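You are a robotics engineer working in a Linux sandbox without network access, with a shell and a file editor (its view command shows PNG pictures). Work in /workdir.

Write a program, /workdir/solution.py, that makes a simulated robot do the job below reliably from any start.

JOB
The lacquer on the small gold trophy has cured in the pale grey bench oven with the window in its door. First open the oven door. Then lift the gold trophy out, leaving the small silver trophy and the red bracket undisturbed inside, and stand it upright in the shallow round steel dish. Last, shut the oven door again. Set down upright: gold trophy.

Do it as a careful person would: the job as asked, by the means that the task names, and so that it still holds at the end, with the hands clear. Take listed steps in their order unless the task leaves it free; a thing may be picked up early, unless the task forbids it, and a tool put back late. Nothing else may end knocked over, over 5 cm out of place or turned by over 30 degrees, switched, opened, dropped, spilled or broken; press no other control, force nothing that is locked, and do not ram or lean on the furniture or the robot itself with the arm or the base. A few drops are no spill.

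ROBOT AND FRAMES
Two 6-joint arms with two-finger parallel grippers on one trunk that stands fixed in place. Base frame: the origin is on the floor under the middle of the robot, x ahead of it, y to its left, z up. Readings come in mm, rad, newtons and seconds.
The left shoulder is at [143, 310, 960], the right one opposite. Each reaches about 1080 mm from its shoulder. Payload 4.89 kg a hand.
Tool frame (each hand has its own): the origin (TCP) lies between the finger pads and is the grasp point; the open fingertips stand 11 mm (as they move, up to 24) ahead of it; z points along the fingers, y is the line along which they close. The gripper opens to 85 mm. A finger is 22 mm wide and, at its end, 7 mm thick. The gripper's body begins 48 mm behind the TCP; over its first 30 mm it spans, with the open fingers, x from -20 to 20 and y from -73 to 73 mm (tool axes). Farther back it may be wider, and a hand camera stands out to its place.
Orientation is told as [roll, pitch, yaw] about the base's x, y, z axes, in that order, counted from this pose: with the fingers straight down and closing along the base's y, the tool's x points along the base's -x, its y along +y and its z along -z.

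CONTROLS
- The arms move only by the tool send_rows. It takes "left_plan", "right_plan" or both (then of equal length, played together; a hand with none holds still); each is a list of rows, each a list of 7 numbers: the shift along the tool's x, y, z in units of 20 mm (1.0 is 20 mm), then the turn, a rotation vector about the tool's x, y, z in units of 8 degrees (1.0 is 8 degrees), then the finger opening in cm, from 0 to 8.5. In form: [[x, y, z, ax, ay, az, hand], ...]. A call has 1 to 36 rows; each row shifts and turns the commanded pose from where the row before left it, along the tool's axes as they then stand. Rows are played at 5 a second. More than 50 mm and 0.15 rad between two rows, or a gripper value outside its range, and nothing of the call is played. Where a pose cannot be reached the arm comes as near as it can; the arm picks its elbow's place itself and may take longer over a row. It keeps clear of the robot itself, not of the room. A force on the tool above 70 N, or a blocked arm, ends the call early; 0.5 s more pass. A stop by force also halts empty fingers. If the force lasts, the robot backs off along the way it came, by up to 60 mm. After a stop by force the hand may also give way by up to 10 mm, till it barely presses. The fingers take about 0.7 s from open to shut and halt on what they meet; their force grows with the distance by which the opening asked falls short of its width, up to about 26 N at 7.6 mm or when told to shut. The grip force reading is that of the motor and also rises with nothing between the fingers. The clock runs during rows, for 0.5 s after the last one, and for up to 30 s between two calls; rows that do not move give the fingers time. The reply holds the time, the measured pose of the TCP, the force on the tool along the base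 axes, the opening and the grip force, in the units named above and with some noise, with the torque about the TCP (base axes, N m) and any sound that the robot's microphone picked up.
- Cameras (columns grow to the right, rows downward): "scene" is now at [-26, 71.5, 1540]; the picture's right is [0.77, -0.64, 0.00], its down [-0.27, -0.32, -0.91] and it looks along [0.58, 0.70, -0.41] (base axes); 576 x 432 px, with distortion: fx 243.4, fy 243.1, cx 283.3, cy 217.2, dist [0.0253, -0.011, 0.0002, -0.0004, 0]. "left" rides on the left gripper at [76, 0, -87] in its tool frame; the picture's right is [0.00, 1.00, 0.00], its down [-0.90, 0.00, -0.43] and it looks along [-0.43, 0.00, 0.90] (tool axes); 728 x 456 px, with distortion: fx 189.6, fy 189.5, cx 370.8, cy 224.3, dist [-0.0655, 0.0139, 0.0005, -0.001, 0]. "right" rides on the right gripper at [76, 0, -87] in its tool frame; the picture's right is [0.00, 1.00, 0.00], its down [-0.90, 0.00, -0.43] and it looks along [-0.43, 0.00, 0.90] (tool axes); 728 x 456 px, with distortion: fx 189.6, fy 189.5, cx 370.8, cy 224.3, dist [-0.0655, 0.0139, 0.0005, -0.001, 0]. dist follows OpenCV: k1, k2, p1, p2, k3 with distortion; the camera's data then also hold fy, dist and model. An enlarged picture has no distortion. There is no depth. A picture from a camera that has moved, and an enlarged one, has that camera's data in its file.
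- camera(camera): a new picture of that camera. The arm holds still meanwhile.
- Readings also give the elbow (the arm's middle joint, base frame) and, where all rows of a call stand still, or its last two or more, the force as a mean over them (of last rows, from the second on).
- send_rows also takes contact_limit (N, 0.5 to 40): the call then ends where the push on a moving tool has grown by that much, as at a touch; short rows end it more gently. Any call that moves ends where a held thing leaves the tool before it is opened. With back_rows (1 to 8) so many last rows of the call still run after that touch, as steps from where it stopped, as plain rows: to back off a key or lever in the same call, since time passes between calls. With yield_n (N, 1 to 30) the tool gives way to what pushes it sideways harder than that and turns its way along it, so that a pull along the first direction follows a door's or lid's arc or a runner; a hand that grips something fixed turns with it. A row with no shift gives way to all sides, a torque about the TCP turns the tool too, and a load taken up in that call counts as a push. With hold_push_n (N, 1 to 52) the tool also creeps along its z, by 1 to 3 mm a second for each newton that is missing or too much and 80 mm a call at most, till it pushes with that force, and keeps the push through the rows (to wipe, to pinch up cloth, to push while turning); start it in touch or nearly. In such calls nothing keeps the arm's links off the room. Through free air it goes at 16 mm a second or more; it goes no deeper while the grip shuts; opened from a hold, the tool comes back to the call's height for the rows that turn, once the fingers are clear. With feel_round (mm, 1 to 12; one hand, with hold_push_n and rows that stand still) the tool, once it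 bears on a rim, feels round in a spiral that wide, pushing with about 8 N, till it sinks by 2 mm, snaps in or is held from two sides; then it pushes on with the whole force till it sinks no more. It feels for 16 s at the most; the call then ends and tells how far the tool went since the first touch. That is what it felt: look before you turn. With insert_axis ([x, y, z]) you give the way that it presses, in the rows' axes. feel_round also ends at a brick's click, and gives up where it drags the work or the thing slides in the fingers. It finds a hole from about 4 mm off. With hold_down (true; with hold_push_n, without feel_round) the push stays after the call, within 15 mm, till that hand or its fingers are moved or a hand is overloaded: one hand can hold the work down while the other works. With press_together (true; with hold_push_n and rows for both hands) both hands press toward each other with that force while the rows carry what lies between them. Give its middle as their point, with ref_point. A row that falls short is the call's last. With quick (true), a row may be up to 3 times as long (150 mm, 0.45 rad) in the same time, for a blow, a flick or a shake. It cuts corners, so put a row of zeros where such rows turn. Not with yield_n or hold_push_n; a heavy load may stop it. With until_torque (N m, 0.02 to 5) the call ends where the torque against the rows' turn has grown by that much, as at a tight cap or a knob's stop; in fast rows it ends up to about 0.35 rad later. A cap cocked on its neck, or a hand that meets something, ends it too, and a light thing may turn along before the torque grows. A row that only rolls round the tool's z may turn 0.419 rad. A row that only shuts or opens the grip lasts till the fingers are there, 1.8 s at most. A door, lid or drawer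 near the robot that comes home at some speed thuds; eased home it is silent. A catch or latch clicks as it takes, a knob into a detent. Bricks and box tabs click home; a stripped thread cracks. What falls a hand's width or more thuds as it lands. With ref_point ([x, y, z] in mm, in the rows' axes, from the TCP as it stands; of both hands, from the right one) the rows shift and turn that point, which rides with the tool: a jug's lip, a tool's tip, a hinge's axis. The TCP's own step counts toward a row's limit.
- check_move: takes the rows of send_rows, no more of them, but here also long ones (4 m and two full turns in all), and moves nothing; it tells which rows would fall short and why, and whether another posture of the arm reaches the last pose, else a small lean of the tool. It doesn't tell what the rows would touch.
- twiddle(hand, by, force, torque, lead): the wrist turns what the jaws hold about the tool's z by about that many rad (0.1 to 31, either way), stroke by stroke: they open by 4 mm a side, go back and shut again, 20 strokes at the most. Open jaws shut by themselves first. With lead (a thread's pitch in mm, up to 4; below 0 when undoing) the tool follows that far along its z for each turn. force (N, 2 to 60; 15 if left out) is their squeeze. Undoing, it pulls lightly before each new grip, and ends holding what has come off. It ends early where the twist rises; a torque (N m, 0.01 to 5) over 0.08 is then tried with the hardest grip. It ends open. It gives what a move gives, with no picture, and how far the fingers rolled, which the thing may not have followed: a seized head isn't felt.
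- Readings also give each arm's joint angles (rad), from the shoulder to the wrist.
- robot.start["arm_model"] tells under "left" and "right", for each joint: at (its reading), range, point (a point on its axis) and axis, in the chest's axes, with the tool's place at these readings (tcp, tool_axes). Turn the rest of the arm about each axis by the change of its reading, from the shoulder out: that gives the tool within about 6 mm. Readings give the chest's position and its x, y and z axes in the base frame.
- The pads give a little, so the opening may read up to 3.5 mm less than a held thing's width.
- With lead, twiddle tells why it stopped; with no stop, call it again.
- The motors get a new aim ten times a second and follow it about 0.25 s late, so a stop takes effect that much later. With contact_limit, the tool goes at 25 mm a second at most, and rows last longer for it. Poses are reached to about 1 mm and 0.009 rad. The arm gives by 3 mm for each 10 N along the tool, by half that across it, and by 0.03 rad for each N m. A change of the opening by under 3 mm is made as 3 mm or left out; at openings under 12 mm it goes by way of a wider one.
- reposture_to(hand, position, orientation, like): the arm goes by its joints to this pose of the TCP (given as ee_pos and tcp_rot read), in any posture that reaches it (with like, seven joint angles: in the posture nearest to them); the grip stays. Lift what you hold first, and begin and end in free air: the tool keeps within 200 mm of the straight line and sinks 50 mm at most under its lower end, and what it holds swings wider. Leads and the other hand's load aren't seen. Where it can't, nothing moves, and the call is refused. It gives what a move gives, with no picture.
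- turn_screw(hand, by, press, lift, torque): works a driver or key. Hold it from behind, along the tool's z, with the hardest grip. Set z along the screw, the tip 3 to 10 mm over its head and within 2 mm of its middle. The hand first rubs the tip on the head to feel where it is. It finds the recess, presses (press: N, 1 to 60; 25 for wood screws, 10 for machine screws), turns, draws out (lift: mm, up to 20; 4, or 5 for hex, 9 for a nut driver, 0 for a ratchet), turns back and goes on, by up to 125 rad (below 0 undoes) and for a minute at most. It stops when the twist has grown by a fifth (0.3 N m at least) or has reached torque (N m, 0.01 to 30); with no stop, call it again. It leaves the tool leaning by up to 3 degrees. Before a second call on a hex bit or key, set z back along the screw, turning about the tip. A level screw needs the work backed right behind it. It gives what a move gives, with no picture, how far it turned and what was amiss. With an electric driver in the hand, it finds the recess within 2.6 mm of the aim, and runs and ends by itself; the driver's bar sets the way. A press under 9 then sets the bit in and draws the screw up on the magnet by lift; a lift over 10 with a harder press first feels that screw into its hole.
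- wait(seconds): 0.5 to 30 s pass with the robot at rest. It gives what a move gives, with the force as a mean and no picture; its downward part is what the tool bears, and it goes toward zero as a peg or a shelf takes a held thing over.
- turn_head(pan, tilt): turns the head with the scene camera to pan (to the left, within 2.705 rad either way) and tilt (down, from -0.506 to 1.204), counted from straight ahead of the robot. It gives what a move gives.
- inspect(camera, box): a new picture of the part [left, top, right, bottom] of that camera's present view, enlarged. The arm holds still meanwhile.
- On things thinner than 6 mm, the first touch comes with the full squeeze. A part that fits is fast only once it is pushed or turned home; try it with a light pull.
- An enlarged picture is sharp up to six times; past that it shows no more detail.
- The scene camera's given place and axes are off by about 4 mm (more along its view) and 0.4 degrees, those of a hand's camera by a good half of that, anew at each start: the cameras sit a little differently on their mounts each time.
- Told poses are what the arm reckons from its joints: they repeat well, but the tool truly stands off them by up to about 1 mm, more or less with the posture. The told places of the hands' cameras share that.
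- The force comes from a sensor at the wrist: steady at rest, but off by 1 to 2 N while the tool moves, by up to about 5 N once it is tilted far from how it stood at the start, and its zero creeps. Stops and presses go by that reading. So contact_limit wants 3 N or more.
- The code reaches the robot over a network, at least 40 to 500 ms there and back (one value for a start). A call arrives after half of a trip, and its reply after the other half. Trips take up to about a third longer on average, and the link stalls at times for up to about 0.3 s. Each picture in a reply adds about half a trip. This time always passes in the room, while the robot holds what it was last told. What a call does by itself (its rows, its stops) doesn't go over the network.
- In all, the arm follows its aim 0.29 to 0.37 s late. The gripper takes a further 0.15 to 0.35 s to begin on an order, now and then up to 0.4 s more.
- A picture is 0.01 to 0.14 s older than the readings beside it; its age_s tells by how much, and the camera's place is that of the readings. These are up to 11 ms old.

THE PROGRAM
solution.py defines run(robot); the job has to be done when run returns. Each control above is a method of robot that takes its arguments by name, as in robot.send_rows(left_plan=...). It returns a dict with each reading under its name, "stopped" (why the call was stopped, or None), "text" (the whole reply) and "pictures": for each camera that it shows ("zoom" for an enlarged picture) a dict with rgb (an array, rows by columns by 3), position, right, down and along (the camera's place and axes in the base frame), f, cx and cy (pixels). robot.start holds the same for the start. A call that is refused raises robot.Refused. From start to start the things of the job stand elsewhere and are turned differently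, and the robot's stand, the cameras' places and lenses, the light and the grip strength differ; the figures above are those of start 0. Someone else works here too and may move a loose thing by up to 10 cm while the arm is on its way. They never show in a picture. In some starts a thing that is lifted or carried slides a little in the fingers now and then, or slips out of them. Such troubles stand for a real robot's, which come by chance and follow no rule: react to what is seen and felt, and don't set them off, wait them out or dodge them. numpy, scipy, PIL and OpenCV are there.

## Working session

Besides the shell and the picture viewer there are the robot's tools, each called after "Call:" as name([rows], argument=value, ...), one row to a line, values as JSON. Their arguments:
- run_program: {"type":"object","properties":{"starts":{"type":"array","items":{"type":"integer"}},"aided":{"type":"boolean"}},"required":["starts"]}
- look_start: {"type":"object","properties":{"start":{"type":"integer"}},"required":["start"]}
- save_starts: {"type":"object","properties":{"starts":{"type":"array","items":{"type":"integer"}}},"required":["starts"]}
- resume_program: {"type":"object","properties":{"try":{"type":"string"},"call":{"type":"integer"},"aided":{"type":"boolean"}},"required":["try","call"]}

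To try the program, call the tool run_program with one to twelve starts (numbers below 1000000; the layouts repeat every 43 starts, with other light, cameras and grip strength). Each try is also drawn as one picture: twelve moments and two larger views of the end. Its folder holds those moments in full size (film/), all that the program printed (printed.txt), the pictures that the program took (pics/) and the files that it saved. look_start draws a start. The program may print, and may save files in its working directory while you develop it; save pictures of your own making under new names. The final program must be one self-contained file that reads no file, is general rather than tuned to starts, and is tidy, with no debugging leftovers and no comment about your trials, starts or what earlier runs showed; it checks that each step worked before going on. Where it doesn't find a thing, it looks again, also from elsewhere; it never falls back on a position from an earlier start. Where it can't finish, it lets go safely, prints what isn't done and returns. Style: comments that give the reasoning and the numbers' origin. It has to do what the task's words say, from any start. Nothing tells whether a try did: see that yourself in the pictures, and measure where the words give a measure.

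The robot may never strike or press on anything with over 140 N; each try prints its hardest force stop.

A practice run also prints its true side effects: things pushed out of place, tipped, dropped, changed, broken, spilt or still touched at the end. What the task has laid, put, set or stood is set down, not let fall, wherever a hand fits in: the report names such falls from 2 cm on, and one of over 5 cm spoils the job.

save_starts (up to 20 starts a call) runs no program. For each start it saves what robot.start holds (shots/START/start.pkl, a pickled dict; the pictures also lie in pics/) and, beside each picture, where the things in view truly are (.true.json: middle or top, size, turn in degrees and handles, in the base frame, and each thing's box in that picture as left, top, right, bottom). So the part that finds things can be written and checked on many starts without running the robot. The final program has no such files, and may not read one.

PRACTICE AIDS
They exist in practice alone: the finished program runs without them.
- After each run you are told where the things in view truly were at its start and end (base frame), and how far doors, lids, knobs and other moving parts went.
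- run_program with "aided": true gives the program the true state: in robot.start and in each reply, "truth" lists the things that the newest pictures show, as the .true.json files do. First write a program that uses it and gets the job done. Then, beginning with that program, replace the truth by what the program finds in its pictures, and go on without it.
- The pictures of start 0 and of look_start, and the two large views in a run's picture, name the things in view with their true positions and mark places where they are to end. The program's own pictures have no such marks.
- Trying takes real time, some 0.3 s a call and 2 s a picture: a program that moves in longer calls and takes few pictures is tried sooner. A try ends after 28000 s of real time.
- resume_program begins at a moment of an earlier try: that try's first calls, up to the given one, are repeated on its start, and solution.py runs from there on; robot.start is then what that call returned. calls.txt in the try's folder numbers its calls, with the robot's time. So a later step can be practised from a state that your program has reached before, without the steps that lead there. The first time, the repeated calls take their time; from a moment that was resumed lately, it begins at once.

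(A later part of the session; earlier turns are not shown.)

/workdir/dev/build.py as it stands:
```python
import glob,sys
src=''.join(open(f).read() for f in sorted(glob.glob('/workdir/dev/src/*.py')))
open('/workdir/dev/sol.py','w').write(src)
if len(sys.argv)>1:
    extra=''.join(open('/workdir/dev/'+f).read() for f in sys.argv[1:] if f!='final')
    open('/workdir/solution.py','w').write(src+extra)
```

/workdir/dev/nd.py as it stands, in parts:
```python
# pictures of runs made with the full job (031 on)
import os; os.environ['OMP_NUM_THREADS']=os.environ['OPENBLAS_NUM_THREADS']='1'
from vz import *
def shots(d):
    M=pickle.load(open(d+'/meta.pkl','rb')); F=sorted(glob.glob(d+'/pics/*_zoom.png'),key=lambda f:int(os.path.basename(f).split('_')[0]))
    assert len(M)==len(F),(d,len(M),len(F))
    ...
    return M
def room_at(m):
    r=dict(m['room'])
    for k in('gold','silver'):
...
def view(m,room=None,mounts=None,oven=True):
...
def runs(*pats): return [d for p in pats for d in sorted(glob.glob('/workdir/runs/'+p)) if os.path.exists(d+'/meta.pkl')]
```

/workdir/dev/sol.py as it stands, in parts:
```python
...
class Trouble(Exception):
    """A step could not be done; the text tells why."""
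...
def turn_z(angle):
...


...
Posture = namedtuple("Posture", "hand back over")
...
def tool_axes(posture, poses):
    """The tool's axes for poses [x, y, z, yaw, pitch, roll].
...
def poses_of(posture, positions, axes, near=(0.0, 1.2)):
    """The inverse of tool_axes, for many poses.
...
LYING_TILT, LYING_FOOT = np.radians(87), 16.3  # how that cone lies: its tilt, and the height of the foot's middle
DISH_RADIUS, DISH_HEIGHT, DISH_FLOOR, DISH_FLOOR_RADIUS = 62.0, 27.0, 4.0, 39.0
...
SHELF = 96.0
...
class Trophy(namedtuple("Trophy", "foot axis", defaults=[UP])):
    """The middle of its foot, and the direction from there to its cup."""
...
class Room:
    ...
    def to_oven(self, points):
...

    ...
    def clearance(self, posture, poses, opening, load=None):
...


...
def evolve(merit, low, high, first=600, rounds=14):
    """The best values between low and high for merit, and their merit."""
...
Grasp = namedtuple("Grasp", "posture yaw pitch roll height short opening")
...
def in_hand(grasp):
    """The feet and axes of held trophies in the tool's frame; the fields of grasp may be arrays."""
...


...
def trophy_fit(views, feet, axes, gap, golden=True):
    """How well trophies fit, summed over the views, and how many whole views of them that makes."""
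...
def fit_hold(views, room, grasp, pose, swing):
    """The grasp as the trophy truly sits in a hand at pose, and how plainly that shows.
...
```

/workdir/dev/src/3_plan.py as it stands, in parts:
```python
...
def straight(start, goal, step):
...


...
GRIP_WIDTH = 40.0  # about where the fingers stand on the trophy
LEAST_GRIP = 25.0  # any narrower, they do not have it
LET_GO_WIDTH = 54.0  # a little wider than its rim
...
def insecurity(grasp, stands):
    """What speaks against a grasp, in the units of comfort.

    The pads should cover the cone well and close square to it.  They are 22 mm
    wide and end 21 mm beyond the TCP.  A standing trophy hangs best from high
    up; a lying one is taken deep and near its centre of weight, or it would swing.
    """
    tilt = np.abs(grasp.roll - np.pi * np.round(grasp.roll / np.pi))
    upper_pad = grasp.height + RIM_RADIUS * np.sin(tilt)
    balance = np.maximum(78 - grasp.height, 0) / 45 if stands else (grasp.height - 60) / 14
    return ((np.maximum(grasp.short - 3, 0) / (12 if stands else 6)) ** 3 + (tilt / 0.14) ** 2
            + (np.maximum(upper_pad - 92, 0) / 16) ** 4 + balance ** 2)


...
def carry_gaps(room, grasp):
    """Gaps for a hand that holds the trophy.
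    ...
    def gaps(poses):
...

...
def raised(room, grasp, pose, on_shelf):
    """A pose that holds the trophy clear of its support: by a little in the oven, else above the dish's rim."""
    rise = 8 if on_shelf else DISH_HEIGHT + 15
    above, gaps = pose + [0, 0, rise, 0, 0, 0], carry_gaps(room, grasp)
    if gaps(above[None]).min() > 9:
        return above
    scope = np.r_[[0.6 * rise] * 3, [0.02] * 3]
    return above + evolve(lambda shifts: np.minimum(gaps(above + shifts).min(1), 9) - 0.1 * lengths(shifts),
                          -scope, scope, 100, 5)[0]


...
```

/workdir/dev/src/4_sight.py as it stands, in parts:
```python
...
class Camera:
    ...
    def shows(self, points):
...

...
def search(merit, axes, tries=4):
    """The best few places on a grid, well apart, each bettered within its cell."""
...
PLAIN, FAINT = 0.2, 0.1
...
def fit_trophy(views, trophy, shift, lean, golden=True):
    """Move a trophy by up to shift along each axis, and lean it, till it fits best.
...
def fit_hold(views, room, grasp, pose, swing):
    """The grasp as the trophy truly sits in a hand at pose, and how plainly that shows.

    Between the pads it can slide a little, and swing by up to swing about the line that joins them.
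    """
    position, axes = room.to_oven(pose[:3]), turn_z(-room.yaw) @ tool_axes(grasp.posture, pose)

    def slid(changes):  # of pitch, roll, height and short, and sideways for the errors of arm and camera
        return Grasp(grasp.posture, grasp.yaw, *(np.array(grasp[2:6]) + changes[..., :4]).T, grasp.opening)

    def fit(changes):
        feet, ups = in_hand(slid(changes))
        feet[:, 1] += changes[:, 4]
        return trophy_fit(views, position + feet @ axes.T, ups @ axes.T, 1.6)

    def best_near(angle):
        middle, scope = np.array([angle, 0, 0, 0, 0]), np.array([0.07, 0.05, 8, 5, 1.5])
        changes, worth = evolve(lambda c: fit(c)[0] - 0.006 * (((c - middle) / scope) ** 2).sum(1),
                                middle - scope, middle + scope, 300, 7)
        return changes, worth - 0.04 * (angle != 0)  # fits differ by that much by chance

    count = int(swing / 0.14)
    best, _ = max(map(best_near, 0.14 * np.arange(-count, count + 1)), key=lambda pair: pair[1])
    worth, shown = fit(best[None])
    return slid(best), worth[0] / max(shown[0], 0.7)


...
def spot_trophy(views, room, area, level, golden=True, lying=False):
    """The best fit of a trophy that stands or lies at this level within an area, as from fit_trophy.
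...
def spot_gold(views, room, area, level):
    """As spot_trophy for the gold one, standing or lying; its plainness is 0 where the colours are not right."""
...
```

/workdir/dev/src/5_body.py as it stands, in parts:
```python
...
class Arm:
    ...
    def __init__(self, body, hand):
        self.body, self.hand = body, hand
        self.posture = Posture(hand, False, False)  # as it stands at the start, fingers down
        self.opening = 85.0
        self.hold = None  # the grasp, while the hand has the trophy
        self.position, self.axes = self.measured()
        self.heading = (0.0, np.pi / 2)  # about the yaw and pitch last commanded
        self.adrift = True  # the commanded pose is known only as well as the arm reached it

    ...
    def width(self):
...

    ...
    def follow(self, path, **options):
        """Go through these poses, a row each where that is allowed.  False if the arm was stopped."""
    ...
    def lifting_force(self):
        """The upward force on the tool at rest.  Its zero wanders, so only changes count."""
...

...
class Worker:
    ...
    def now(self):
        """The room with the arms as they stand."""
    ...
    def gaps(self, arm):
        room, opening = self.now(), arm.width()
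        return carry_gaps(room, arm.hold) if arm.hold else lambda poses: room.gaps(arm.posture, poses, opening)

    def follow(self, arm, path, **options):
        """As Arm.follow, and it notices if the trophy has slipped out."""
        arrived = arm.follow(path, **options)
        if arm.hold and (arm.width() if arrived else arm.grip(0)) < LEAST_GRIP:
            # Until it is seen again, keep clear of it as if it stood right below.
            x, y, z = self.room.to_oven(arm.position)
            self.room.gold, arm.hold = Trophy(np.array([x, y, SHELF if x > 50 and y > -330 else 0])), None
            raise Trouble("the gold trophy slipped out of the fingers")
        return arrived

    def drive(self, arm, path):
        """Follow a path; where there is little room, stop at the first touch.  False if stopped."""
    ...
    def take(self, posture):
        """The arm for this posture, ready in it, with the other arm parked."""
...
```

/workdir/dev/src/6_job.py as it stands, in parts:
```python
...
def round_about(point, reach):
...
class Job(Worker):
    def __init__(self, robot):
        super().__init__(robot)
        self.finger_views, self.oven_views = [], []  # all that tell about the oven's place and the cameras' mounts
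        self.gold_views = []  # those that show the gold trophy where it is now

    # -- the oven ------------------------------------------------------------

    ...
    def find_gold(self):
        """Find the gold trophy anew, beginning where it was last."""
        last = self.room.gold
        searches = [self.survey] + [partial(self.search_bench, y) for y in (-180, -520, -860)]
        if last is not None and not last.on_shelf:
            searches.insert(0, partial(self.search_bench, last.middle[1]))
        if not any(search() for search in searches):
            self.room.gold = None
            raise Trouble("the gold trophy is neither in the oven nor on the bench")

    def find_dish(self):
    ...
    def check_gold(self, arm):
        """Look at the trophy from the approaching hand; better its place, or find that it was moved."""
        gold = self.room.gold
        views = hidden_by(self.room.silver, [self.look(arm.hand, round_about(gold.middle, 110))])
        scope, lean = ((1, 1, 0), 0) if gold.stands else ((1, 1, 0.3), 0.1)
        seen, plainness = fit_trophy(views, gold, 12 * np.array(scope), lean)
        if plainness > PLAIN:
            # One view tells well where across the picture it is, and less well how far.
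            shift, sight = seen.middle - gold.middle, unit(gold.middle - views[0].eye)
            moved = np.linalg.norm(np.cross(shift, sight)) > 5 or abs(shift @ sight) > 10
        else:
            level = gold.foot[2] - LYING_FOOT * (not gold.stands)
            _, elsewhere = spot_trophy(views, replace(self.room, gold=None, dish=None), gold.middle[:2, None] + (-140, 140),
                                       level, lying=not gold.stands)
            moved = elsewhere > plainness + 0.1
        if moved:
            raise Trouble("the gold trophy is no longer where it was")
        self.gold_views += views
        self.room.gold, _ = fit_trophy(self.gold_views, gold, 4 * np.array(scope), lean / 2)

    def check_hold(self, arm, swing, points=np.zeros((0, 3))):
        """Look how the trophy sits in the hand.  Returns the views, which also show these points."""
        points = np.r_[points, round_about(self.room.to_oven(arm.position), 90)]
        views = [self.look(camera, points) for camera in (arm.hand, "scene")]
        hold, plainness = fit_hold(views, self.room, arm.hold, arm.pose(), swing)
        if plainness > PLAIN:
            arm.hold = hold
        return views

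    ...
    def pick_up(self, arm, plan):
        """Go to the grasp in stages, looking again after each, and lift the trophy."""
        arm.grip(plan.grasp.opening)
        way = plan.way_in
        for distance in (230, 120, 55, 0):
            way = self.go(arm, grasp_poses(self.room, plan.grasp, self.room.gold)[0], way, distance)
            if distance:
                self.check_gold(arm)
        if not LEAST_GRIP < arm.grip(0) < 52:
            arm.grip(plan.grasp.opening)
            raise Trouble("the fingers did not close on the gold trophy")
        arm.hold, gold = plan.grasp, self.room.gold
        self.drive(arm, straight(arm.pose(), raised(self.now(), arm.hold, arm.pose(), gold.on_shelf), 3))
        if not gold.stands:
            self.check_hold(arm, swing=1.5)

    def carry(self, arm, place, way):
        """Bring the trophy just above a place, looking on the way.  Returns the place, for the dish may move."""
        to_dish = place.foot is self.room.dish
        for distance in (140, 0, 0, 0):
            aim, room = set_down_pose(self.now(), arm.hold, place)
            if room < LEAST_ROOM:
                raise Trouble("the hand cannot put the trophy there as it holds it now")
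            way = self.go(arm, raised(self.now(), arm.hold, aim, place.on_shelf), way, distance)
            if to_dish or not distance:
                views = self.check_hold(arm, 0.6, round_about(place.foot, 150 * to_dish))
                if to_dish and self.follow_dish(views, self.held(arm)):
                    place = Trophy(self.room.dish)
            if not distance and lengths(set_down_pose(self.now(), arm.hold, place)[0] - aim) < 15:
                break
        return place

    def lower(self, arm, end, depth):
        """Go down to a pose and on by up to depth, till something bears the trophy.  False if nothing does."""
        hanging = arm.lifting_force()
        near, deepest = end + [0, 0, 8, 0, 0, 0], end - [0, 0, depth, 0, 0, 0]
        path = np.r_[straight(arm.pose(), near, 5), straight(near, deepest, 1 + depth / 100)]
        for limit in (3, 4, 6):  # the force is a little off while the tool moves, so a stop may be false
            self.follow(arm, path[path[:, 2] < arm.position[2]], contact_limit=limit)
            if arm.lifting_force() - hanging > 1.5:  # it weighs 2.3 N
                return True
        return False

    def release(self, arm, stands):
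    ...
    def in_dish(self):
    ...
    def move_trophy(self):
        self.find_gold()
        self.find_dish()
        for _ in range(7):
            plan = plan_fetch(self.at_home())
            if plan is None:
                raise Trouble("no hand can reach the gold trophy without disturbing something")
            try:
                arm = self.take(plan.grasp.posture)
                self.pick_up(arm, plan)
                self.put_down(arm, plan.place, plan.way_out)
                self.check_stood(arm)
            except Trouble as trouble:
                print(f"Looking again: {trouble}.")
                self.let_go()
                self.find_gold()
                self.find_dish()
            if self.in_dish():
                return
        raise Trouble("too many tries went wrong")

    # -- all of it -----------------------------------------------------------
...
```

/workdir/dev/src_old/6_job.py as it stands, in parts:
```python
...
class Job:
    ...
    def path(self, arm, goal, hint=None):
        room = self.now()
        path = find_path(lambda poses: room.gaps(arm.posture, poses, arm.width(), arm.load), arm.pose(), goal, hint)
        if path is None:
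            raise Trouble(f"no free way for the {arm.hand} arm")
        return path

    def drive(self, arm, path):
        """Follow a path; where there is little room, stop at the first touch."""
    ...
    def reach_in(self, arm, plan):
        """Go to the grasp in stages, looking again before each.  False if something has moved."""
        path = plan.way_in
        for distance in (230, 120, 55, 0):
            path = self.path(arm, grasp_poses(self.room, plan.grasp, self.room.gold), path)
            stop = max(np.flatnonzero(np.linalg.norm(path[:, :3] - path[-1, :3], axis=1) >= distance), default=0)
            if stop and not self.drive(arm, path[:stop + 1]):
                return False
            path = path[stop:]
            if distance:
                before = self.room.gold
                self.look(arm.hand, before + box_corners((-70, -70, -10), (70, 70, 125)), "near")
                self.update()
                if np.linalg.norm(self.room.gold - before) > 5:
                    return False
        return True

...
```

```bash
cd /workdir; grep -v "find_path\|^>\| look \|fit_oven\|fit_hold\|spot_d" runs/033_start28/log.txt | sed -n '/PLAN/,$p' | sed 's/stopped in row \([0-9]*\) ([a-z]* hand): the force on the tool changed.*/touch row \1/; s/cpu [0-9]*s//' | grep -e PLAN -e STOP -e "^<" -e wait | grep -v follow_dish | cut -c1-165 | head -64
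```

```text
    plan_fetch PLAN R u y-11 p 13 r  -1 h109 s11 w57 [-112.5 -413.7    4. ] 18.9s
<< check_gold  None gold [ 230.4 -123.4   96. ] true mid [ 229.5 -125.5  148.8]
<< check_gold  None gold [ 230.4 -123.4   96. ] true mid [ 229.5 -125.5  148.8]
<< check_gold  None gold [ 230.5 -123.4   96. ] true mid [ 229.5 -125.5  148.8]
<<< check_hold  R u y-11 p 13 r  -1 h114 s11 w57 held [ -35.2 -264.1   88.4] ax[-0.11 -0.17 0.98] mid [ -40.8 -273.2  139.3] true [ -40.7 -273.1  139.8]
  #60 202s r send n8  [-123.2 -414.   162.1] F [0.1, 1.6, -0.1] w 4.3 STOP stopped in row 8 (right hand): the held thing left the tool; the commanded pose is now the
<< carry TROUBLE the gold trophy slipped out of the fingers
< put_down TROUBLE the gold trophy slipped out of the fingers
< search_bench  True gold [ -95.2 -416.9   22.2] ax[-0.55 -0.76 0.35] true mid [-123.1 -456.9   40.8]
< find_dish  None dish [-112.  -413.5    4. ] [array([-110. , -414.9,   13.8])]
    plan_fetch PLAN R o y-17 p 57 r-180 h 76 s 7 w78 [-112.  -413.5    4. ] 19.7s
<< check_gold  None gold [ -95.3 -417.    22.2] ax[-0.55 -0.76 0.35] true mid [-123.1 -456.9   40.8]
<< check_gold  None gold [ -95.3 -416.9   22.1] ax[-0.55 -0.76 0.35] true mid [-123.1 -456.9   40.8]
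<< check_gold  None gold [ -95.1 -417.1   22. ] ax[-0.55 -0.75 0.35] true mid [-123.1 -456.9   40.8]
<< check_hold  R o y-17 p 58 r-179 h 73 s10 w78 held [ -98.3 -417.4   58.6] ax[-0.54 -0.75 0.38] mid [-126.5 -456.4   78.1] true [-126.1 -456.9   78.8]
<<< check_hold  R o y-17 p 58 r-178 h 73 s11 w78 held [ -98.2 -416.7   58.9] ax[-0.54 -0.76 0.36] mid [-126.5 -456.    77.7] true [-126.1 -456.9   77.8]
<<< check_hold  R o y-17 p 56 r-180 h 70 s15 w78 held [-111.1 -412.6   46.4] ax[0.02 -0.02 1.00] mid [-110.1 -413.7   98.4] true [-111.  -412.9   98.8]
  #104 wait [-2.9, 0.2, 5.0] [0.9, -0.3, -1.9]
  #105 310s r send n30 cl3 [-119.8 -413.2   86.4] F [0.6, 0.6, -1.9] w 42.3 STOP touch row 18
  #107 wait [-3.2, 0.2, 5.2] [0.6, 0.4, -2.1]
  #108 313s r send n15 cl4 [-120.7 -412.2   86.5] F [0.6, 0.3, -2.1] w 42.3 STOP touch row 4
  #110 wait [-3.2, 0.2, 5.2] [0.6, 0.4, -2.0]
  #111 317s r send n15 cl6 [-121.1 -413.    86.4] F [0.8, 0.4, -1.8] w 42.3 STOP touch row 5
  #113 wait [-3.0, 0.3, 5.1] [0.9, 0.0, -2.4]
<< lower  False
<<< check_hold  R o y-17 p 57 r-183 h 70 s16 w78 held [-109.6 -411.4   44.5] ax[-0.00 -0.04 1.00] mid [-109.7 -413.4   96.5] true [-112.  -413.9   98.8]
<<< check_hold  R o y-17 p 56 r-184 h 67 s20 w78 held [-111.5 -413.8   46.3] ax[0.01 -0.01 1.00] mid [-110.8 -414.5   98.3] true [-114.  -413.9  100.8]
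  #120 wait [-2.9, 0.3, 5.0] [1.0, 0.2, -2.8]
  #121 330s r send n29 cl3 [-123.2 -412.6   87.2] F [0.5, 0.4, -2.2] w 42.3 STOP touch row 18
  #123 wait [-2.8, 0.3, 5.1] [0.5, 0.5, -2.2]
  #124 334s r send n14 cl4 [-123.8 -411.3   86.8] F [0.7, 0.3, -2.1] w 42.3 STOP touch row 4
  #126 wait [-2.9, 0.6, 5.2] [0.8, 0.0, -2.1]
  #127 338s r send n14 cl6 [-123.4 -412.    86.9] F [0.6, 0.3, -2.2] w 42.3 STOP touch row 5
  #129 wait [-2.8, 0.3, 4.9] [0.7, 0.2, -2.4]
<< lower  False
<<< check_hold  R o y-17 p 55 r-181 h 66 s25 w78 held [-110.1 -416.    43.4] ax[0.03 0.02 1.00] mid [-108.4 -415.2   95.4] true [-115.  -413.9  100.8]
<<< check_hold  R o y-17 p 53 r-179 h 63 s28 w78 held [-113.1 -415.6   45.4] ax[0.04 0.02 1.00] mid [-110.9 -414.6   97.4] true [-119.  -412.9  102.8]
  #136 wait [-2.5, 0.2, 4.8] [0.7, 0.3, -2.5]
  #137 351s r send n30 cl3 [-129.2 -412.    86.6] F [0.6, 0.4, -2.0] w 42.3 STOP touch row 21
  #139 wait [-2.7, 0.8, 4.9] [0.8, 0.4, -2.0]
  #140 355s r send n12 cl4 [-130.  -411.1   86.9] F [0.9, 0.4, -1.8] w 42.3 STOP touch row 4
  #142 wait [-2.8, 0.7, 4.7] [1.0, 0.4, -2.2]
  #143 359s r send n12 cl6 [-129.  -412.    86.7] F [0.7, 0.2, -1.9] w 42.3 STOP touch row 4
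  #145 wait [-2.9, 0.7, 4.9] [0.7, 0.2, -2.2]
<< lower  False
< put_down TROUBLE the trophy does not come to rest where it should
<<<< check_hold  R o y-17 p 54 r-178 h 65 s25 w78 held [ -71.6 -560.2   42.4] ax[-0.01 0.02 1.00] mid [ -72.1 -559.4   94.4] true [ -77.2 -557.    99.8]
  #150 wait [-2.9, 0.6, 5.0] [0.4, 0.6, -2.4]
  #151 373s r send n30 cl3 [ -84.  -554.8   83. ] F [0.4, 0.6, -2.3] w 42.3 STOP touch row 22
  #153 wait [-2.9, 0.5, 4.9] [0.5, 0.6, -2.3]
  #154 377s r send n12 cl4 [ -83.9 -554.9   83.1] F [0.7, 0.7, -1.8] w 42.3 STOP touch row 4
  #156 wait [-3.0, 0.5, 5.1] [0.7, 0.4, -2.2]
  #157 381s r send n12 cl6 [ -83.7 -555.5   82.8] F [0.6, 0.8, -2.4] w 42.3 STOP touch row 4
  #159 wait [-3.1, 0.5, 5.0] [0.7, 0.9, -2.7]
<<< lower  False
<<<< check_hold  R o y-17 p 53 r-178 h 65 s25 w78 held [ -71.3 -560.3   42.3] ax[0.02 -0.00 1.00] mid [ -70.4 -560.3   94.3] true [ -76.2 -558.    98.8]
  #164 wait [-2.9, 0.4, 5.3] [0.7, 0.6, -2.6]
  #165 393s r send n29 cl3 [ -83.9 -555.3   82.6] F [0.9, 0.4, -2.3] w 42.3 STOP touch row 20
  #167 wait [-3.3, 0.7, 5.0] [1.1, 0.6, -2.4]
  #168 397s r send n12 cl4 [ -84.4 -554.2   82.9] F [1.0, 0.3, -2.5] w 42.3 STOP touch row 4
  #170 wait [-3.2, 0.6, 4.7] [1.2, 0.3, -2.3]
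  #171 401s r send n13 cl6 [ -84.3 -555.5   83.1] F [0.8, 0.7, -2.1] w 42.3 STOP touch row 5
  #173 wait [-3.2, 0.8, 5.2] [0.6, 0.5, -2.1]
<<< lower  False
```

View /workdir/runs/033_start28/film.png

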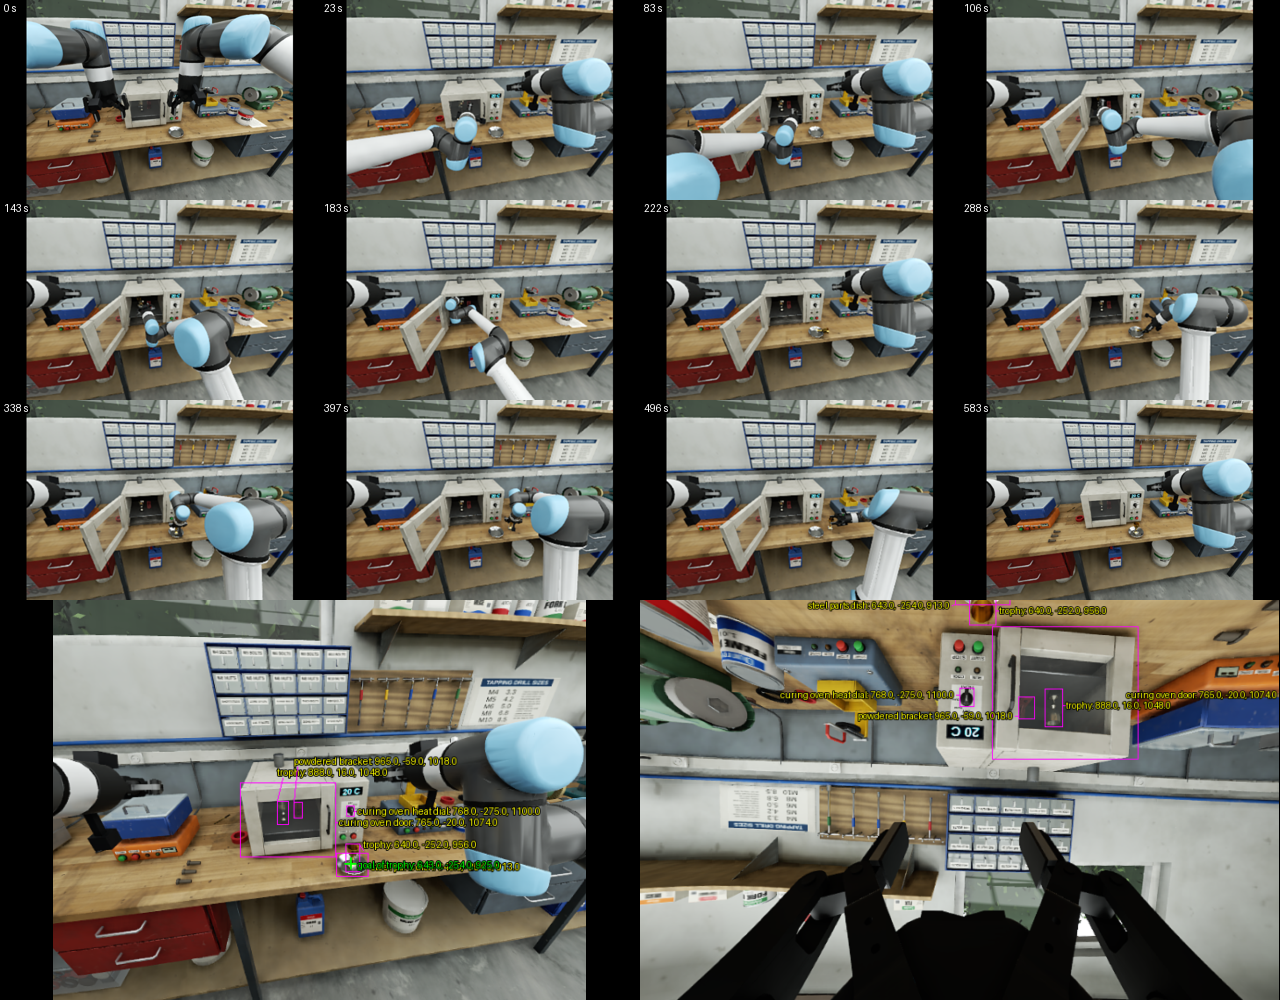

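```bash
cd /workdir; f() { grep -v "^>\| look \|fit_oven\|spot_d" $1/log.txt | sed 's/stopped in row \([0-9]*\) ([a-z]* hand): the force on the tool changed.*/touch row \1/; s/cpu [0-9]*s//'; }; f runs/033_start28 | grep -e PLAN -e STOP -e "^<" -e heard | grep -v follow_dish | tail -17 | cut -c1-150; grep -h thud runs/033_start28/log.txt | cut -c1-40,180-; echo; f runs/033_start2 | sed -n '/PLAN/,$p' | grep -v "check_gold\|fit_trophy" | cut -c1-150 | tail -24; echo; f runs/033_start10 | sed -n '/PLAN/,/TROUBLE/p' | grep -v "repo\|find_path" | cut -c1-130 | head -16
```

```text
<<< lower  True
<<< release  None gold [ -69.5 -559.9   -1.8] true mid [ -72.2 -556.    52.8]
< search_bench  True gold [ -72.4 -554.7    0. ] true mid [ -72.2 -556.    52.8]
< find_dish  None dish [-111.9 -413.6    4. ] [array([-110. , -414.9,   13.8])]
    plan_fetch PLAN R u y 71 p 14 r 180 h 97 s 2 w85 [-111.9 -413.6    4. ] 5.5s
<< check_gold  None gold [ -72.4 -554.6    0. ] true mid [ -72.2 -556.    52.8]
<< check_gold  None gold [ -72.4 -554.6    0. ] true mid [ -72.2 -556.    52.8]
<< check_gold  None gold [ -72.4 -554.6    0. ] true mid [ -72.2 -556.    52.8]
<<< check_hold  R u y 71 p 13 r 178 h 97 s 4 w85 held [ -75.7 -554.1   41.7] ax[0.03 0.01 1.00] mid [ -73.9 -553.4   93.7] true [ -72.2 -556.    94.8]
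<<< check_hold  R u y 71 p 13 r 180 h 97 s 3 w85 held [-111.4 -416.    45.8] ax[-0.01 0.03 1.00] mid [-112.  -414.4   97.7] true [-112.  -414.9   98.8
  #230 513s r send n30 cl3 [-116.6 -413.9  102.3] F [0.4, 1.6, 0.6] w 44.1 STOP touch row 18
<< lower  True
<< release  None gold [-114.  -412.1    4.3] true mid [-113.  -412.9   56.8]
< check_stood  None gold [-120.9 -409.4   11.2] true mid [-113.  -412.9   56.8]
  #244 571s l send n8  [ -35.4 -331.   183.8] F [-9.8, -1.7, 1.1] w 9.6  heard: click
<< look_at_door  door 0.1 clicks 1
< swing_door  door 0.1 clicks 1

  #50 168s r send n29  [  -3.7 -186.4  171.8] F [-0.2, 0.0, -0.3] w 50.4  
    find_path ends [28.3  3.5] [148 145] n40 room 3.5 1.7s
  #52 172s r send n6  [ 130.7 -177.8  170.1] F [-0.3, -0.7, -0.2] w 50.4  
    find_path ends [19.   3.4] [148 145] n35 room 3.4 1.4s
  #54 177s r send n9  [ 182.7 -112.4  178.4] F [2.9, -3.9, 2.6] w 50.4  
    find_path ends [13.2 -1.5] [148 145] n29 room -1.5 1.3s
  #56 184s r send n23  [203.  -88.8 156. ] F [5.0, -5.8, 2.4] w 50.4  
  #57 187s r send n5 cl9 [213.4 -81.5 137.3] F [4.8, -6.5, 2.7] w 50.0  
  #58 188s r send n3  [213.7 -81.6 138. ] F [4.8, -5.7, 4.9] w 28.3  
  #59 190s r send n5 cl9 [210.1 -86.4 147.8] F [4.6, -5.9, 0.8] w 28.3  
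    find_path ends [9.1 9.1] [45 75] n42 room 9.1 1.9s
  #60 200s r send n33  [ -13.8 -174.5  181.6] F [-0.4, -0.8, -2.8] w 25.2  
    find_path ends [19.9  9.3] [172  75] n13 room 9.3 1.1s
  #61 204s r send n12  [ -81.3 -264.7   83.5] F [-3.3, 1.7, -2.6] w 25.2  
    fit_hold RBu y 36 p 13 r-178 h 30 s36 w50 plain 0.48 0.3s
<<< check_hold  RBu y 36 p 13 r-178 h 30 s36 w50 held [ -69.4 -294.5   42.6] ax[-0.00 -0.08 1.00] mid [ -69.6 -298.6   94.4] true [ -69.9 -298.4   93.
    find_path ends [9.3 9.2] [75 76] n6 room 9.2 0.8s
  #64 207s r send n5  [ -83.8 -262.5   81.1] F [-2.8, 1.4, -3.0] w 24.8  
<< carry TROUBLE the gold trophy slipped out of the fingers
< put_down TROUBLE the gold trophy slipped out of the fingers
    find_path ends [ -8.5 110.1] [  9 147] None 1.8s
< search_bench TROUBLE there is no free way for the right arm
    find_path ends [ -8.5 110.1] [  9 147] None 1.7s
END cpu 65 s, 64 calls

    plan_fetch PLAN RBu y-45 p 10 r  -5 h110 s13 w60 [  60. -210.   96.] 25.5s
  #47 158s r send n3  [-127.8 -549.8  798.4] F [-0.5, -1.4, -0.6] w 60.5  
  #48 179s r send n24  [ -26.3 -270.4  228.2] F [-2.6, 0.8, -0.8] w 60.5  
    fit_trophy [ 219.2 -297.9   96. ] plain 0.03 0.0s
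    fit_trophy [  89.6 -248.8   96. ] plain 0.19 0.0s
<< check_gold TROUBLE the gold trophy is no longer where it was
    plan_fetch PLAN RBu y-41 p 10 r  -2 h110 s19 w55 [220. -90.  96.] 65.8s
  #85 294s r send n3  [-127.7 -549.2  798.5] F [0.1, -0.9, -0.3] w 55.2  
  #86 304s r send n24  [ -23.2 -266.3  221.6] F [-1.3, 1.0, -0.9] w 55.2  
    fit_trophy [ 233.  -290.9   96. ] plain 0.02 0.0s
    fit_trophy [ 100.6 -242.7   96. ] plain 0.20 0.0s
<< check_gold TROUBLE the gold trophy is no longer where it was
    plan_fetch PLAN RBu y-45 p 10 r  -5 h110 s14 w53 [220. -90.  96.] 138.9s
  #123 416s r send n3  [-128.  -549.2  798.8] F [0.0, -1.2, -1.3] w 52.4  
  #124 425s r send n24  [ -10.9 -254.8  227.7] F [-1.1, 1.3, -0.8] w 52.4  
    fit_trophy [ 222.2 -307.5   96. ] plain 0.09 0.0s
```

```bash
cd /workdir/dev; ulimit -v 1400000; cat > h4.py <<'EOF'
from nd import *
import sol
def cases():
    for d in runs('03[1-9]_*'):
        M=shots(d); first=None
        for k,m in enumerate(M):
            if m['tag']=='check_gold': first=None
            if m['tag']=='check_hold' and m['camera']!='scene':
                h=m['hold'][m['camera']]; g=Grasp(Posture(*h[0]),*h[1:]); first=first or g
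                room=room_at(m); P,A=m['tool'][m['camera']]
                yield d[-7:],room,[view(m,room),view(M[k+1],room)],first,g,poses_of(g.posture,P[None],A[None])[0],room.to_oven(M[k+1]['truth']['gold']['centre'])
def mid(room,g,pose):
    f,a=in_hand(g); return room.to_oven(pose[:3]+tool_axes(g.posture,pose)@(f[0]+52*a[0]))
def fh(views, room, grasp, pose, swing, scope, sigma, gap=1.6):
    position, axes = room.to_oven(pose[:3]), turn_z(-room.yaw) @ tool_axes(grasp.posture, pose)
    def slid(c): return Grasp(grasp.posture, grasp.yaw, *(np.array(grasp[2:6]) + c[..., :4]).T, grasp.opening)
    def fit(c):
        feet, ups = in_hand(slid(c)); feet[:, 1] += c[:, 4]
        return trophy_fit(views, position + feet @ axes.T, ups @ axes.T, gap)
    def best_near(angle):
        middle = np.array([angle, 0, 0, 0, 0])
        c, w = evolve(lambda c: fit(c)[0] - 0.006 * (((c - middle) / sigma) ** 2).sum(1), middle - scope, middle + scope, 500, 9)
        return c, w - 0.04 * (angle != 0)
    n = int(swing / 0.14); best, _ = max(map(best_near, 0.14 * np.arange(-n, n + 1)), key=lambda p: p[1])
    return slid(best)
if __name__=='__main__':
  E=[]
  for name,room,V,first,g,pose,true in cases():
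    S=np.array([0.1,0.05,14,14,1.5])
    es=[g,first,fit_hold(V,room,g,pose,0.3)[0],fh(V,room,first,pose,0.3,S,np.array([0.07,0.05,8,5,1.5])),fh(V,room,first,pose,0.3,S,np.array([0.05,0.04,4,4,1.5])),fh(V,room,first,pose,0.3,S,np.array([0.05,0.04,4,4,1.5]),1.0)]
    E.append([np.linalg.norm(mid(room,x,pose)-true) for x in es])
    if max(E[-1][2:])>5: print(name,np.round(E[-1],1))
  E=np.array(E); print(len(E),np.median(E,0),np.percentile(E,90,0),E.max(0))
EOF
python3 h4.py
```

```text
start59 [3.5 2.8 6.  5.9 4.8 4.8]
_start7 [12.2 12.2  8.9  0.4  0.4  0.3]
_start7 [ 8.7 12.8  5.7  1.   1.   3.6]
start28 [2.8 3.9 5.2 2.3 1.8 1.2]
start28 [5.  3.1 8.7 1.1 1.9 1.6]
start28 [8.7 3.  9.9 1.7 2.  1.2]
start28 [9.4 4.3 9.2 1.8 2.  1.9]
start28 [8.1 3.2 7.6 0.9 1.4 1.2]
start28 [8.  3.4 9.1 1.1 1.4 1.6]
start28 [2.6 1.3 1.1 7.2 0.9 2. ]
_start8 [1.9 1.9 4.8 5.4 7.4 7.6]
_start8 [5.2 1.7 6.9 7.  6.5 2.3]
_start8 [6.6 2.1 8.5 6.6 7.6 5.1]
66 [2.29 2.29 1.93 1.74 1.61 1.61] [7.68 7.79 7.27 3.66 3.59 3.21] [12.22 15.8   9.93  7.22  7.64  7.58]
```

```bash
cd /workdir/dev; ulimit -v 1400000; python3 - <<'EOF'
def edit(p,*pairs):
    s=open(p).read()
    for a,b in pairs:
        assert s.count(a)==1,(p,a,s.count(a)); s=s.replace(a,b)
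    open(p,'w').write(s)
edit('src/4_sight.py',
('''        return trophy_fit(views, position + feet @ axes.T, ups @ axes.T, 1.6)

    def best_near(angle):
        middle, scope = np.array([angle, 0, 0, 0, 0]), np.array([0.07, 0.05, 8, 5, 1.5])
        changes, worth = evolve(lambda c: fit(c)[0] - 0.006 * (((c - middle) / scope) ** 2).sum(1),
                                middle - scope, middle + scope, 300, 7)
''','''        return trophy_fit(views, position + feet @ axes.T, ups @ axes.T, 1.2)

    def best_near(angle):
        middle, scope, usual = np.array([(angle, 0, 0, 0, 0), (0.1, 0.05, 14, 14, 1.5), (0.05, 0.04, 4, 4, 1.5)])
        changes, worth = evolve(lambda c: fit(c)[0] - 0.006 * (((c - middle) / usual) ** 2).sum(1),
                                middle - scope, middle + scope, 500, 9)
'''),
('''    """The grasp as the trophy truly sits in a hand at pose, and how plainly that shows.
''','''    """How the trophy, taken with this grasp, now sits in a hand at pose, and how plainly that shows.
'''))
edit('src/3_plan.py',
("LEAST_GRIP = 25.0  # any narrower, they do not have it","LEAST_GRIP = 12.0  # any narrower, they do not have it"),
("(np.maximum(upper_pad - 92, 0) / 16) ** 4","(np.maximum(upper_pad - 92, 0) / 12) ** 4"),
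("rise = 8 if on_shelf else DISH_HEIGHT + 15","rise = 8 if on_shelf else DISH_HEIGHT + 5"))
edit('src/5_body.py',
('''            x, y, z = self.room.to_oven(arm.position)
            self.room.gold, arm.hold = Trophy(np.array([x, y, SHELF if x > 50 and y > -330 else 0])), None
            raise''','''            x, y, _ = self.room.to_oven(arm.position)
            self.room.gold, arm.hold = Trophy(np.array([x, y, SHELF if x > 50 and y > -330 else 0])), None
            raise'''),
('''        room, opening = self.now(), arm.width()
        return carry_gaps(room, arm.hold) if arm.hold else lambda poses: room.gaps(arm.posture, poses, opening)
''','''        room = self.now()
        if arm.hold:
            return carry_gaps(room, arm.hold)
        if room.clearance(arm.posture, arm.pose()[None], arm.width())[0] < -4:
            room.gold = None  # a guess of its place that lies within the hand must not hold the hand fast
        return partial(room.gaps, arm.posture, opening=arm.width())
'''),
('''        self.hold = None  # the grasp, while the hand has the trophy
''','''        self.taken = self.hold = None  # the grasp as it closed, and as it is now while the hand has the trophy
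'''))
edit('src/6_job.py',
('''        self.gold_views = []  # those that show the gold trophy where it is now
''','''        self.gold_views = []  # those that show the gold trophy where it is now
        self.confirmed = False  # a full search has found it just where the one before did
'''),
('''        if not any(search() for search in searches):
            self.room.gold = None
            raise Trouble("the gold trophy is neither in the oven nor on the bench")
''','''        if not any(search() for search in searches):
            self.room.gold = None
            raise Trouble("the gold trophy is neither in the oven nor on the bench")
'''),
('''            level = gold.foot[2] - LYING_FOOT * (not gold.stands)
            _, elsewhere = spot_trophy(views, replace(self.room, gold=None, dish=None), gold.middle[:2, None] + (-140, 140),
                                       level, lying=not gold.stands)
            moved = elsewhere > plainness + 0.1
        if moved:
            raise Trouble("the gold trophy is no longer where it was")
        self.gold_views += views
        self.room.gold, _ = fit_trophy(self.gold_views, gold, 4 * np.array(scope), lean / 2)

    def check_hold(self, arm, swing, points=np.zeros((0, 3))):
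''','''            # It may only be hidden, so it counts as moved if it shows somewhere else.
            seen, plainness = spot_gold(views, replace(self.room, gold=None, dish=None),
                                        gold.middle[:2, None] + (-140, 140), SHELF * gold.on_shelf)
            moved = plainness > PLAIN and np.linalg.norm(seen.middle - gold.middle) > 15
        if not moved:
            self.gold_views += views
            self.room.gold, _ = fit_trophy(self.gold_views, gold, 4 * np.array(scope), lean / 2)
        elif not self.confirmed:  # one view does not outweigh two full searches
            raise Trouble("the gold trophy is no longer where it was")

    def check_hold(self, arm, points=np.zeros((0, 3))):
'''),
('''        hold, plainness = fit_hold(views, self.room, arm.hold, arm.pose(), swing)
''','''        swing = 0.6 if self.room.gold.stands else 1.5  # one that was taken lying may come to hang
        hold, plainness = fit_hold(views, self.room, arm.taken, arm.pose(), swing)
'''),
('''        arm.hold, gold = plan.grasp, self.room.gold
        self.drive(arm, straight(arm.pose(), raised(self.now(), arm.hold, arm.pose(), gold.on_shelf), 3))
        if not gold.stands:
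            self.check_hold(arm, swing=1.5)
''','''        arm.taken = arm.hold = plan.grasp
        self.drive(arm, straight(arm.pose(), raised(self.now(), arm.hold, arm.pose(), self.room.gold.on_shelf), 3))
        if not self.room.gold.stands:
            self.check_hold(arm)
'''),
("self.check_hold(arm, 0.6, round_about(place.foot, 150 * to_dish))","self.check_hold(arm, round_about(place.foot, 150 * to_dish))"),
('''        for limit in (3, 4, 6):  # the force is a little off while the tool moves, so a stop may be false
            self.follow(arm, path[path[:, 2] < arm.position[2]], contact_limit=limit)
            if arm.lifting_force() - hanging > 1.5:  # it weighs 2.3 N
                return True
        return False
''','''        # The force is up to 2 N off while the tool moves, so the lightest stop may be a false
        # one.  It counts if most of the trophy's 2.3 N are off the hand; else a firmer touch tells.
        if not self.follow(arm, path[1:], contact_limit=3) and arm.lifting_force() - hanging > 1.5:
            return True
        return not self.follow(arm, path[path[:, 2] < arm.position[2]], contact_limit=5)
'''),
('''            try:
                arm = self.take(plan.grasp.posture)
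''','''            before = self.room.gold
            try:
                arm = self.take(plan.grasp.posture)
'''),
('''            if self.in_dish():
                return
''','''            if self.in_dish():
                return
            self.confirmed = np.linalg.norm(self.room.gold.middle - before.middle) < 5
'''))
EOF
python3 build.py; cd ..; f() { grep -v "^>\| look \|fit_oven\|spot_d" $1/log.txt | sed 's/stopped in row \([0-9]*\) ([a-z]* hand): the force on the tool changed.*/touch row \1/; s/cpu [0-9]*s//'; }; f runs/033_start15 | grep -e PLAN -e STOP -e "^<" | grep -v "follow_dish\|check_gold\|door" | cut -c1-150 | head -12; f runs/033_start8 | grep -e PLAN -e STOP -e "^<" | grep -v "follow_dish\|check_gold\|door" | cut -c1-150|tail -14
```

```text
< find_oven  [753.9 160.2 900. ] 0.10
< study_oven  [753.3 159.5 900.5] 0.08
< survey  True gold [253.9 -70.8  96. ] true mid [252.6 -70.6 147.7] silver [ 101.6 -245.    96. ] [ 102.5 -244.5  147.7] bracket [ 221.4 -281.6    2.
< find_dish  None dish [ -41.6 -494.2    4. ] [array([ -38.7, -494.4,   12.7])]
    plan_fetch PLAN RBo y 24 p-14 r  -0 h103 s16 w53 [ 220. -110.   96.] 56.0s
<<< check_hold  RBo y 24 p-16 r   1 h105 s20 w53 held [ 218.9 -112.7  104.9] ax[0.03 0.02 1.00] mid [ 220.6 -111.8  156.9] true [ 219.6 -110.6  157.7]
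<< carry TROUBLE the hand cannot put the trophy there as it holds it now
< put_down TROUBLE the hand cannot put the trophy there as it holds it now
  #63 196s r send n36 cl3 [ 203.2 -112.5  195.9] F [-3.4, 0.0, 6.3] w 43.9 STOP touch row 8
<< lower  True
<< release  None gold [ 219.3 -112.8   95.8] true mid [ 219.6 -110.6  147.7]
< survey  True gold [ 222.  -110.1   96. ] true mid [ 219.6 -110.6  147.7] silver [ 101.9 -245.1   96. ] [ 102.6 -244.6  147.7] bracket [ 222.5 -281.8
  #50 169s r send n29  [ -93.6 -406.7  159.9] F [2.7, -0.8, -0.2] w 17.2 STOP stopped in row 23 (right hand): the held thing left the tool; the comman
<< carry TROUBLE the gold trophy slipped out of the fingers
< put_down TROUBLE the gold trophy slipped out of the fingers
< search_bench  True gold [ -80.2 -305.8   -0.9] true mid [ -80.8 -305.9   51.7]
< find_dish  None dish [  12.7 -674.1    4. ] [array([  13.9, -675. ,   12.7])]
    plan_fetch PLAN R u y-15 p 27 r-180 h 82 s 5 w85 [  12.7 -674.1    4. ] 6.4s
<<< check_hold  R u y-15 p 25 r-179 h 84 s 8 w85 held [ -71.2 -531.3   59.7] ax[0.03 -0.10 0.99] mid [ -69.7 -536.3  111.4] true [ -72.  -533.9  115.7
<<< check_hold  R u y-15 p 12 r-178 h 83 s 6 w85 held [  -3.2 -666.4   50.3] ax[0.21 -0.11 0.97] mid [   7.7 -671.9  100.9] true [  13.9 -673.   101.7
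<<< check_hold  R u y-15 p 11 r-177 h 81 s 3 w85 held [  11.1 -675.4   48.7] ax[0.01 -0.01 1.00] mid [  11.4 -675.7  100.7] true [  19.9 -677.   101.7
  #88 250s r send n30 cl3 [  12.1 -674.4   88.4] F [2.9, -1.6, -0.3] w 44.0 STOP touch row 17
<< lower  True
<< release  None gold [  14.7 -676.1    6.6] true mid [  32.9 -674.    55.7]
<< search_bench  True gold [  34.2 -674.3    3.1] true mid [  32.9 -675.    55.7]
< check_stood  None gold [  34.2 -674.3    3.1] true mid [  32.9 -675.    55.7]
```

```bash
cd /workdir; ls; ls dev dev/src; wc -l dev/src/* solution.py; cat dev/build.py; cat dev/lg.sh
```

```text
__pycache__
dev
pics
runs
shots
solution.py
start0
dev:
a.txt
aided.py
b.txt
build.py
cam.py
common.py
data.py
fits.pkl
g1.py
g10.py
g11.py
g12.py
g13.py
g14.py
g15.py
g2.py
g3.py
g4.py
g5.py
g6.py
g7.py
g8.py
g9.py
h1.py
h2.py
h3.py
h4.py
kin.py
layouts.json
layouts.py
lg.sh
lib0.py
logged.py
m1.py
m2.py
m3.py
model0.py
mont.py
mounts.pkl
nd.py
off.py
ortho.py
ov.py
p1.py
p2.py
p3.py
p4.py
sheet.py
sheet0.png
sheet1.png
sheet2.png
sol.py
src
src_old
study1.py
t1.py
t10.py
t11.py
t2.py
t3.py
t4.py
t5.py
t6.py
t7.py
t8.py
t9.py
tab.py
v.png
vis.py
vz.py
x1.py
x10.py
x11.py
x2.py
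x3.py
x4.py
x5.py
x6.py
x7.py
x8.py
x9.py

dev/src:
1_kin.py
2_room.py
3_plan.py
4_sight.py
5_body.py
6_job.py
   194 dev/src/1_kin.py
   239 dev/src/2_room.py
   476 dev/src/3_plan.py
   515 dev/src/4_sight.py
   252 dev/src/5_body.py
   378 dev/src/6_job.py
  2136 solution.py
  4190 total
import glob,sys
src=''.join(open(f).read() for f in sorted(glob.glob('/workdir/dev/src/*.py')))
open('/workdir/dev/sol.py','w').write(src)
if len(sys.argv)>1:
    extra=''.join(open('/workdir/dev/'+f).read() for f in sys.argv[1:] if f!='final')
    open('/workdir/solution.py','w').write(src+extra)
#!/bin/bash
# brief log of runs
for d in "$@"; do echo "== $d"; grep -e STOP -e PLAN -e TROUBLE -e REFUSED -e "out of reach" -e "^<* survey" -e "^<* search_bench" -e "^<* swing_door" -e "^<* lower" -e "^<* check_stood" -e ^END -e Error -e "find_path.*None" $d/log.txt | sed 's/stopped in row \([0-9]*\) ([a-z]* hand): the force on the tool changed.*/touch row \1/' | uniq | cut -c1-200; done
```

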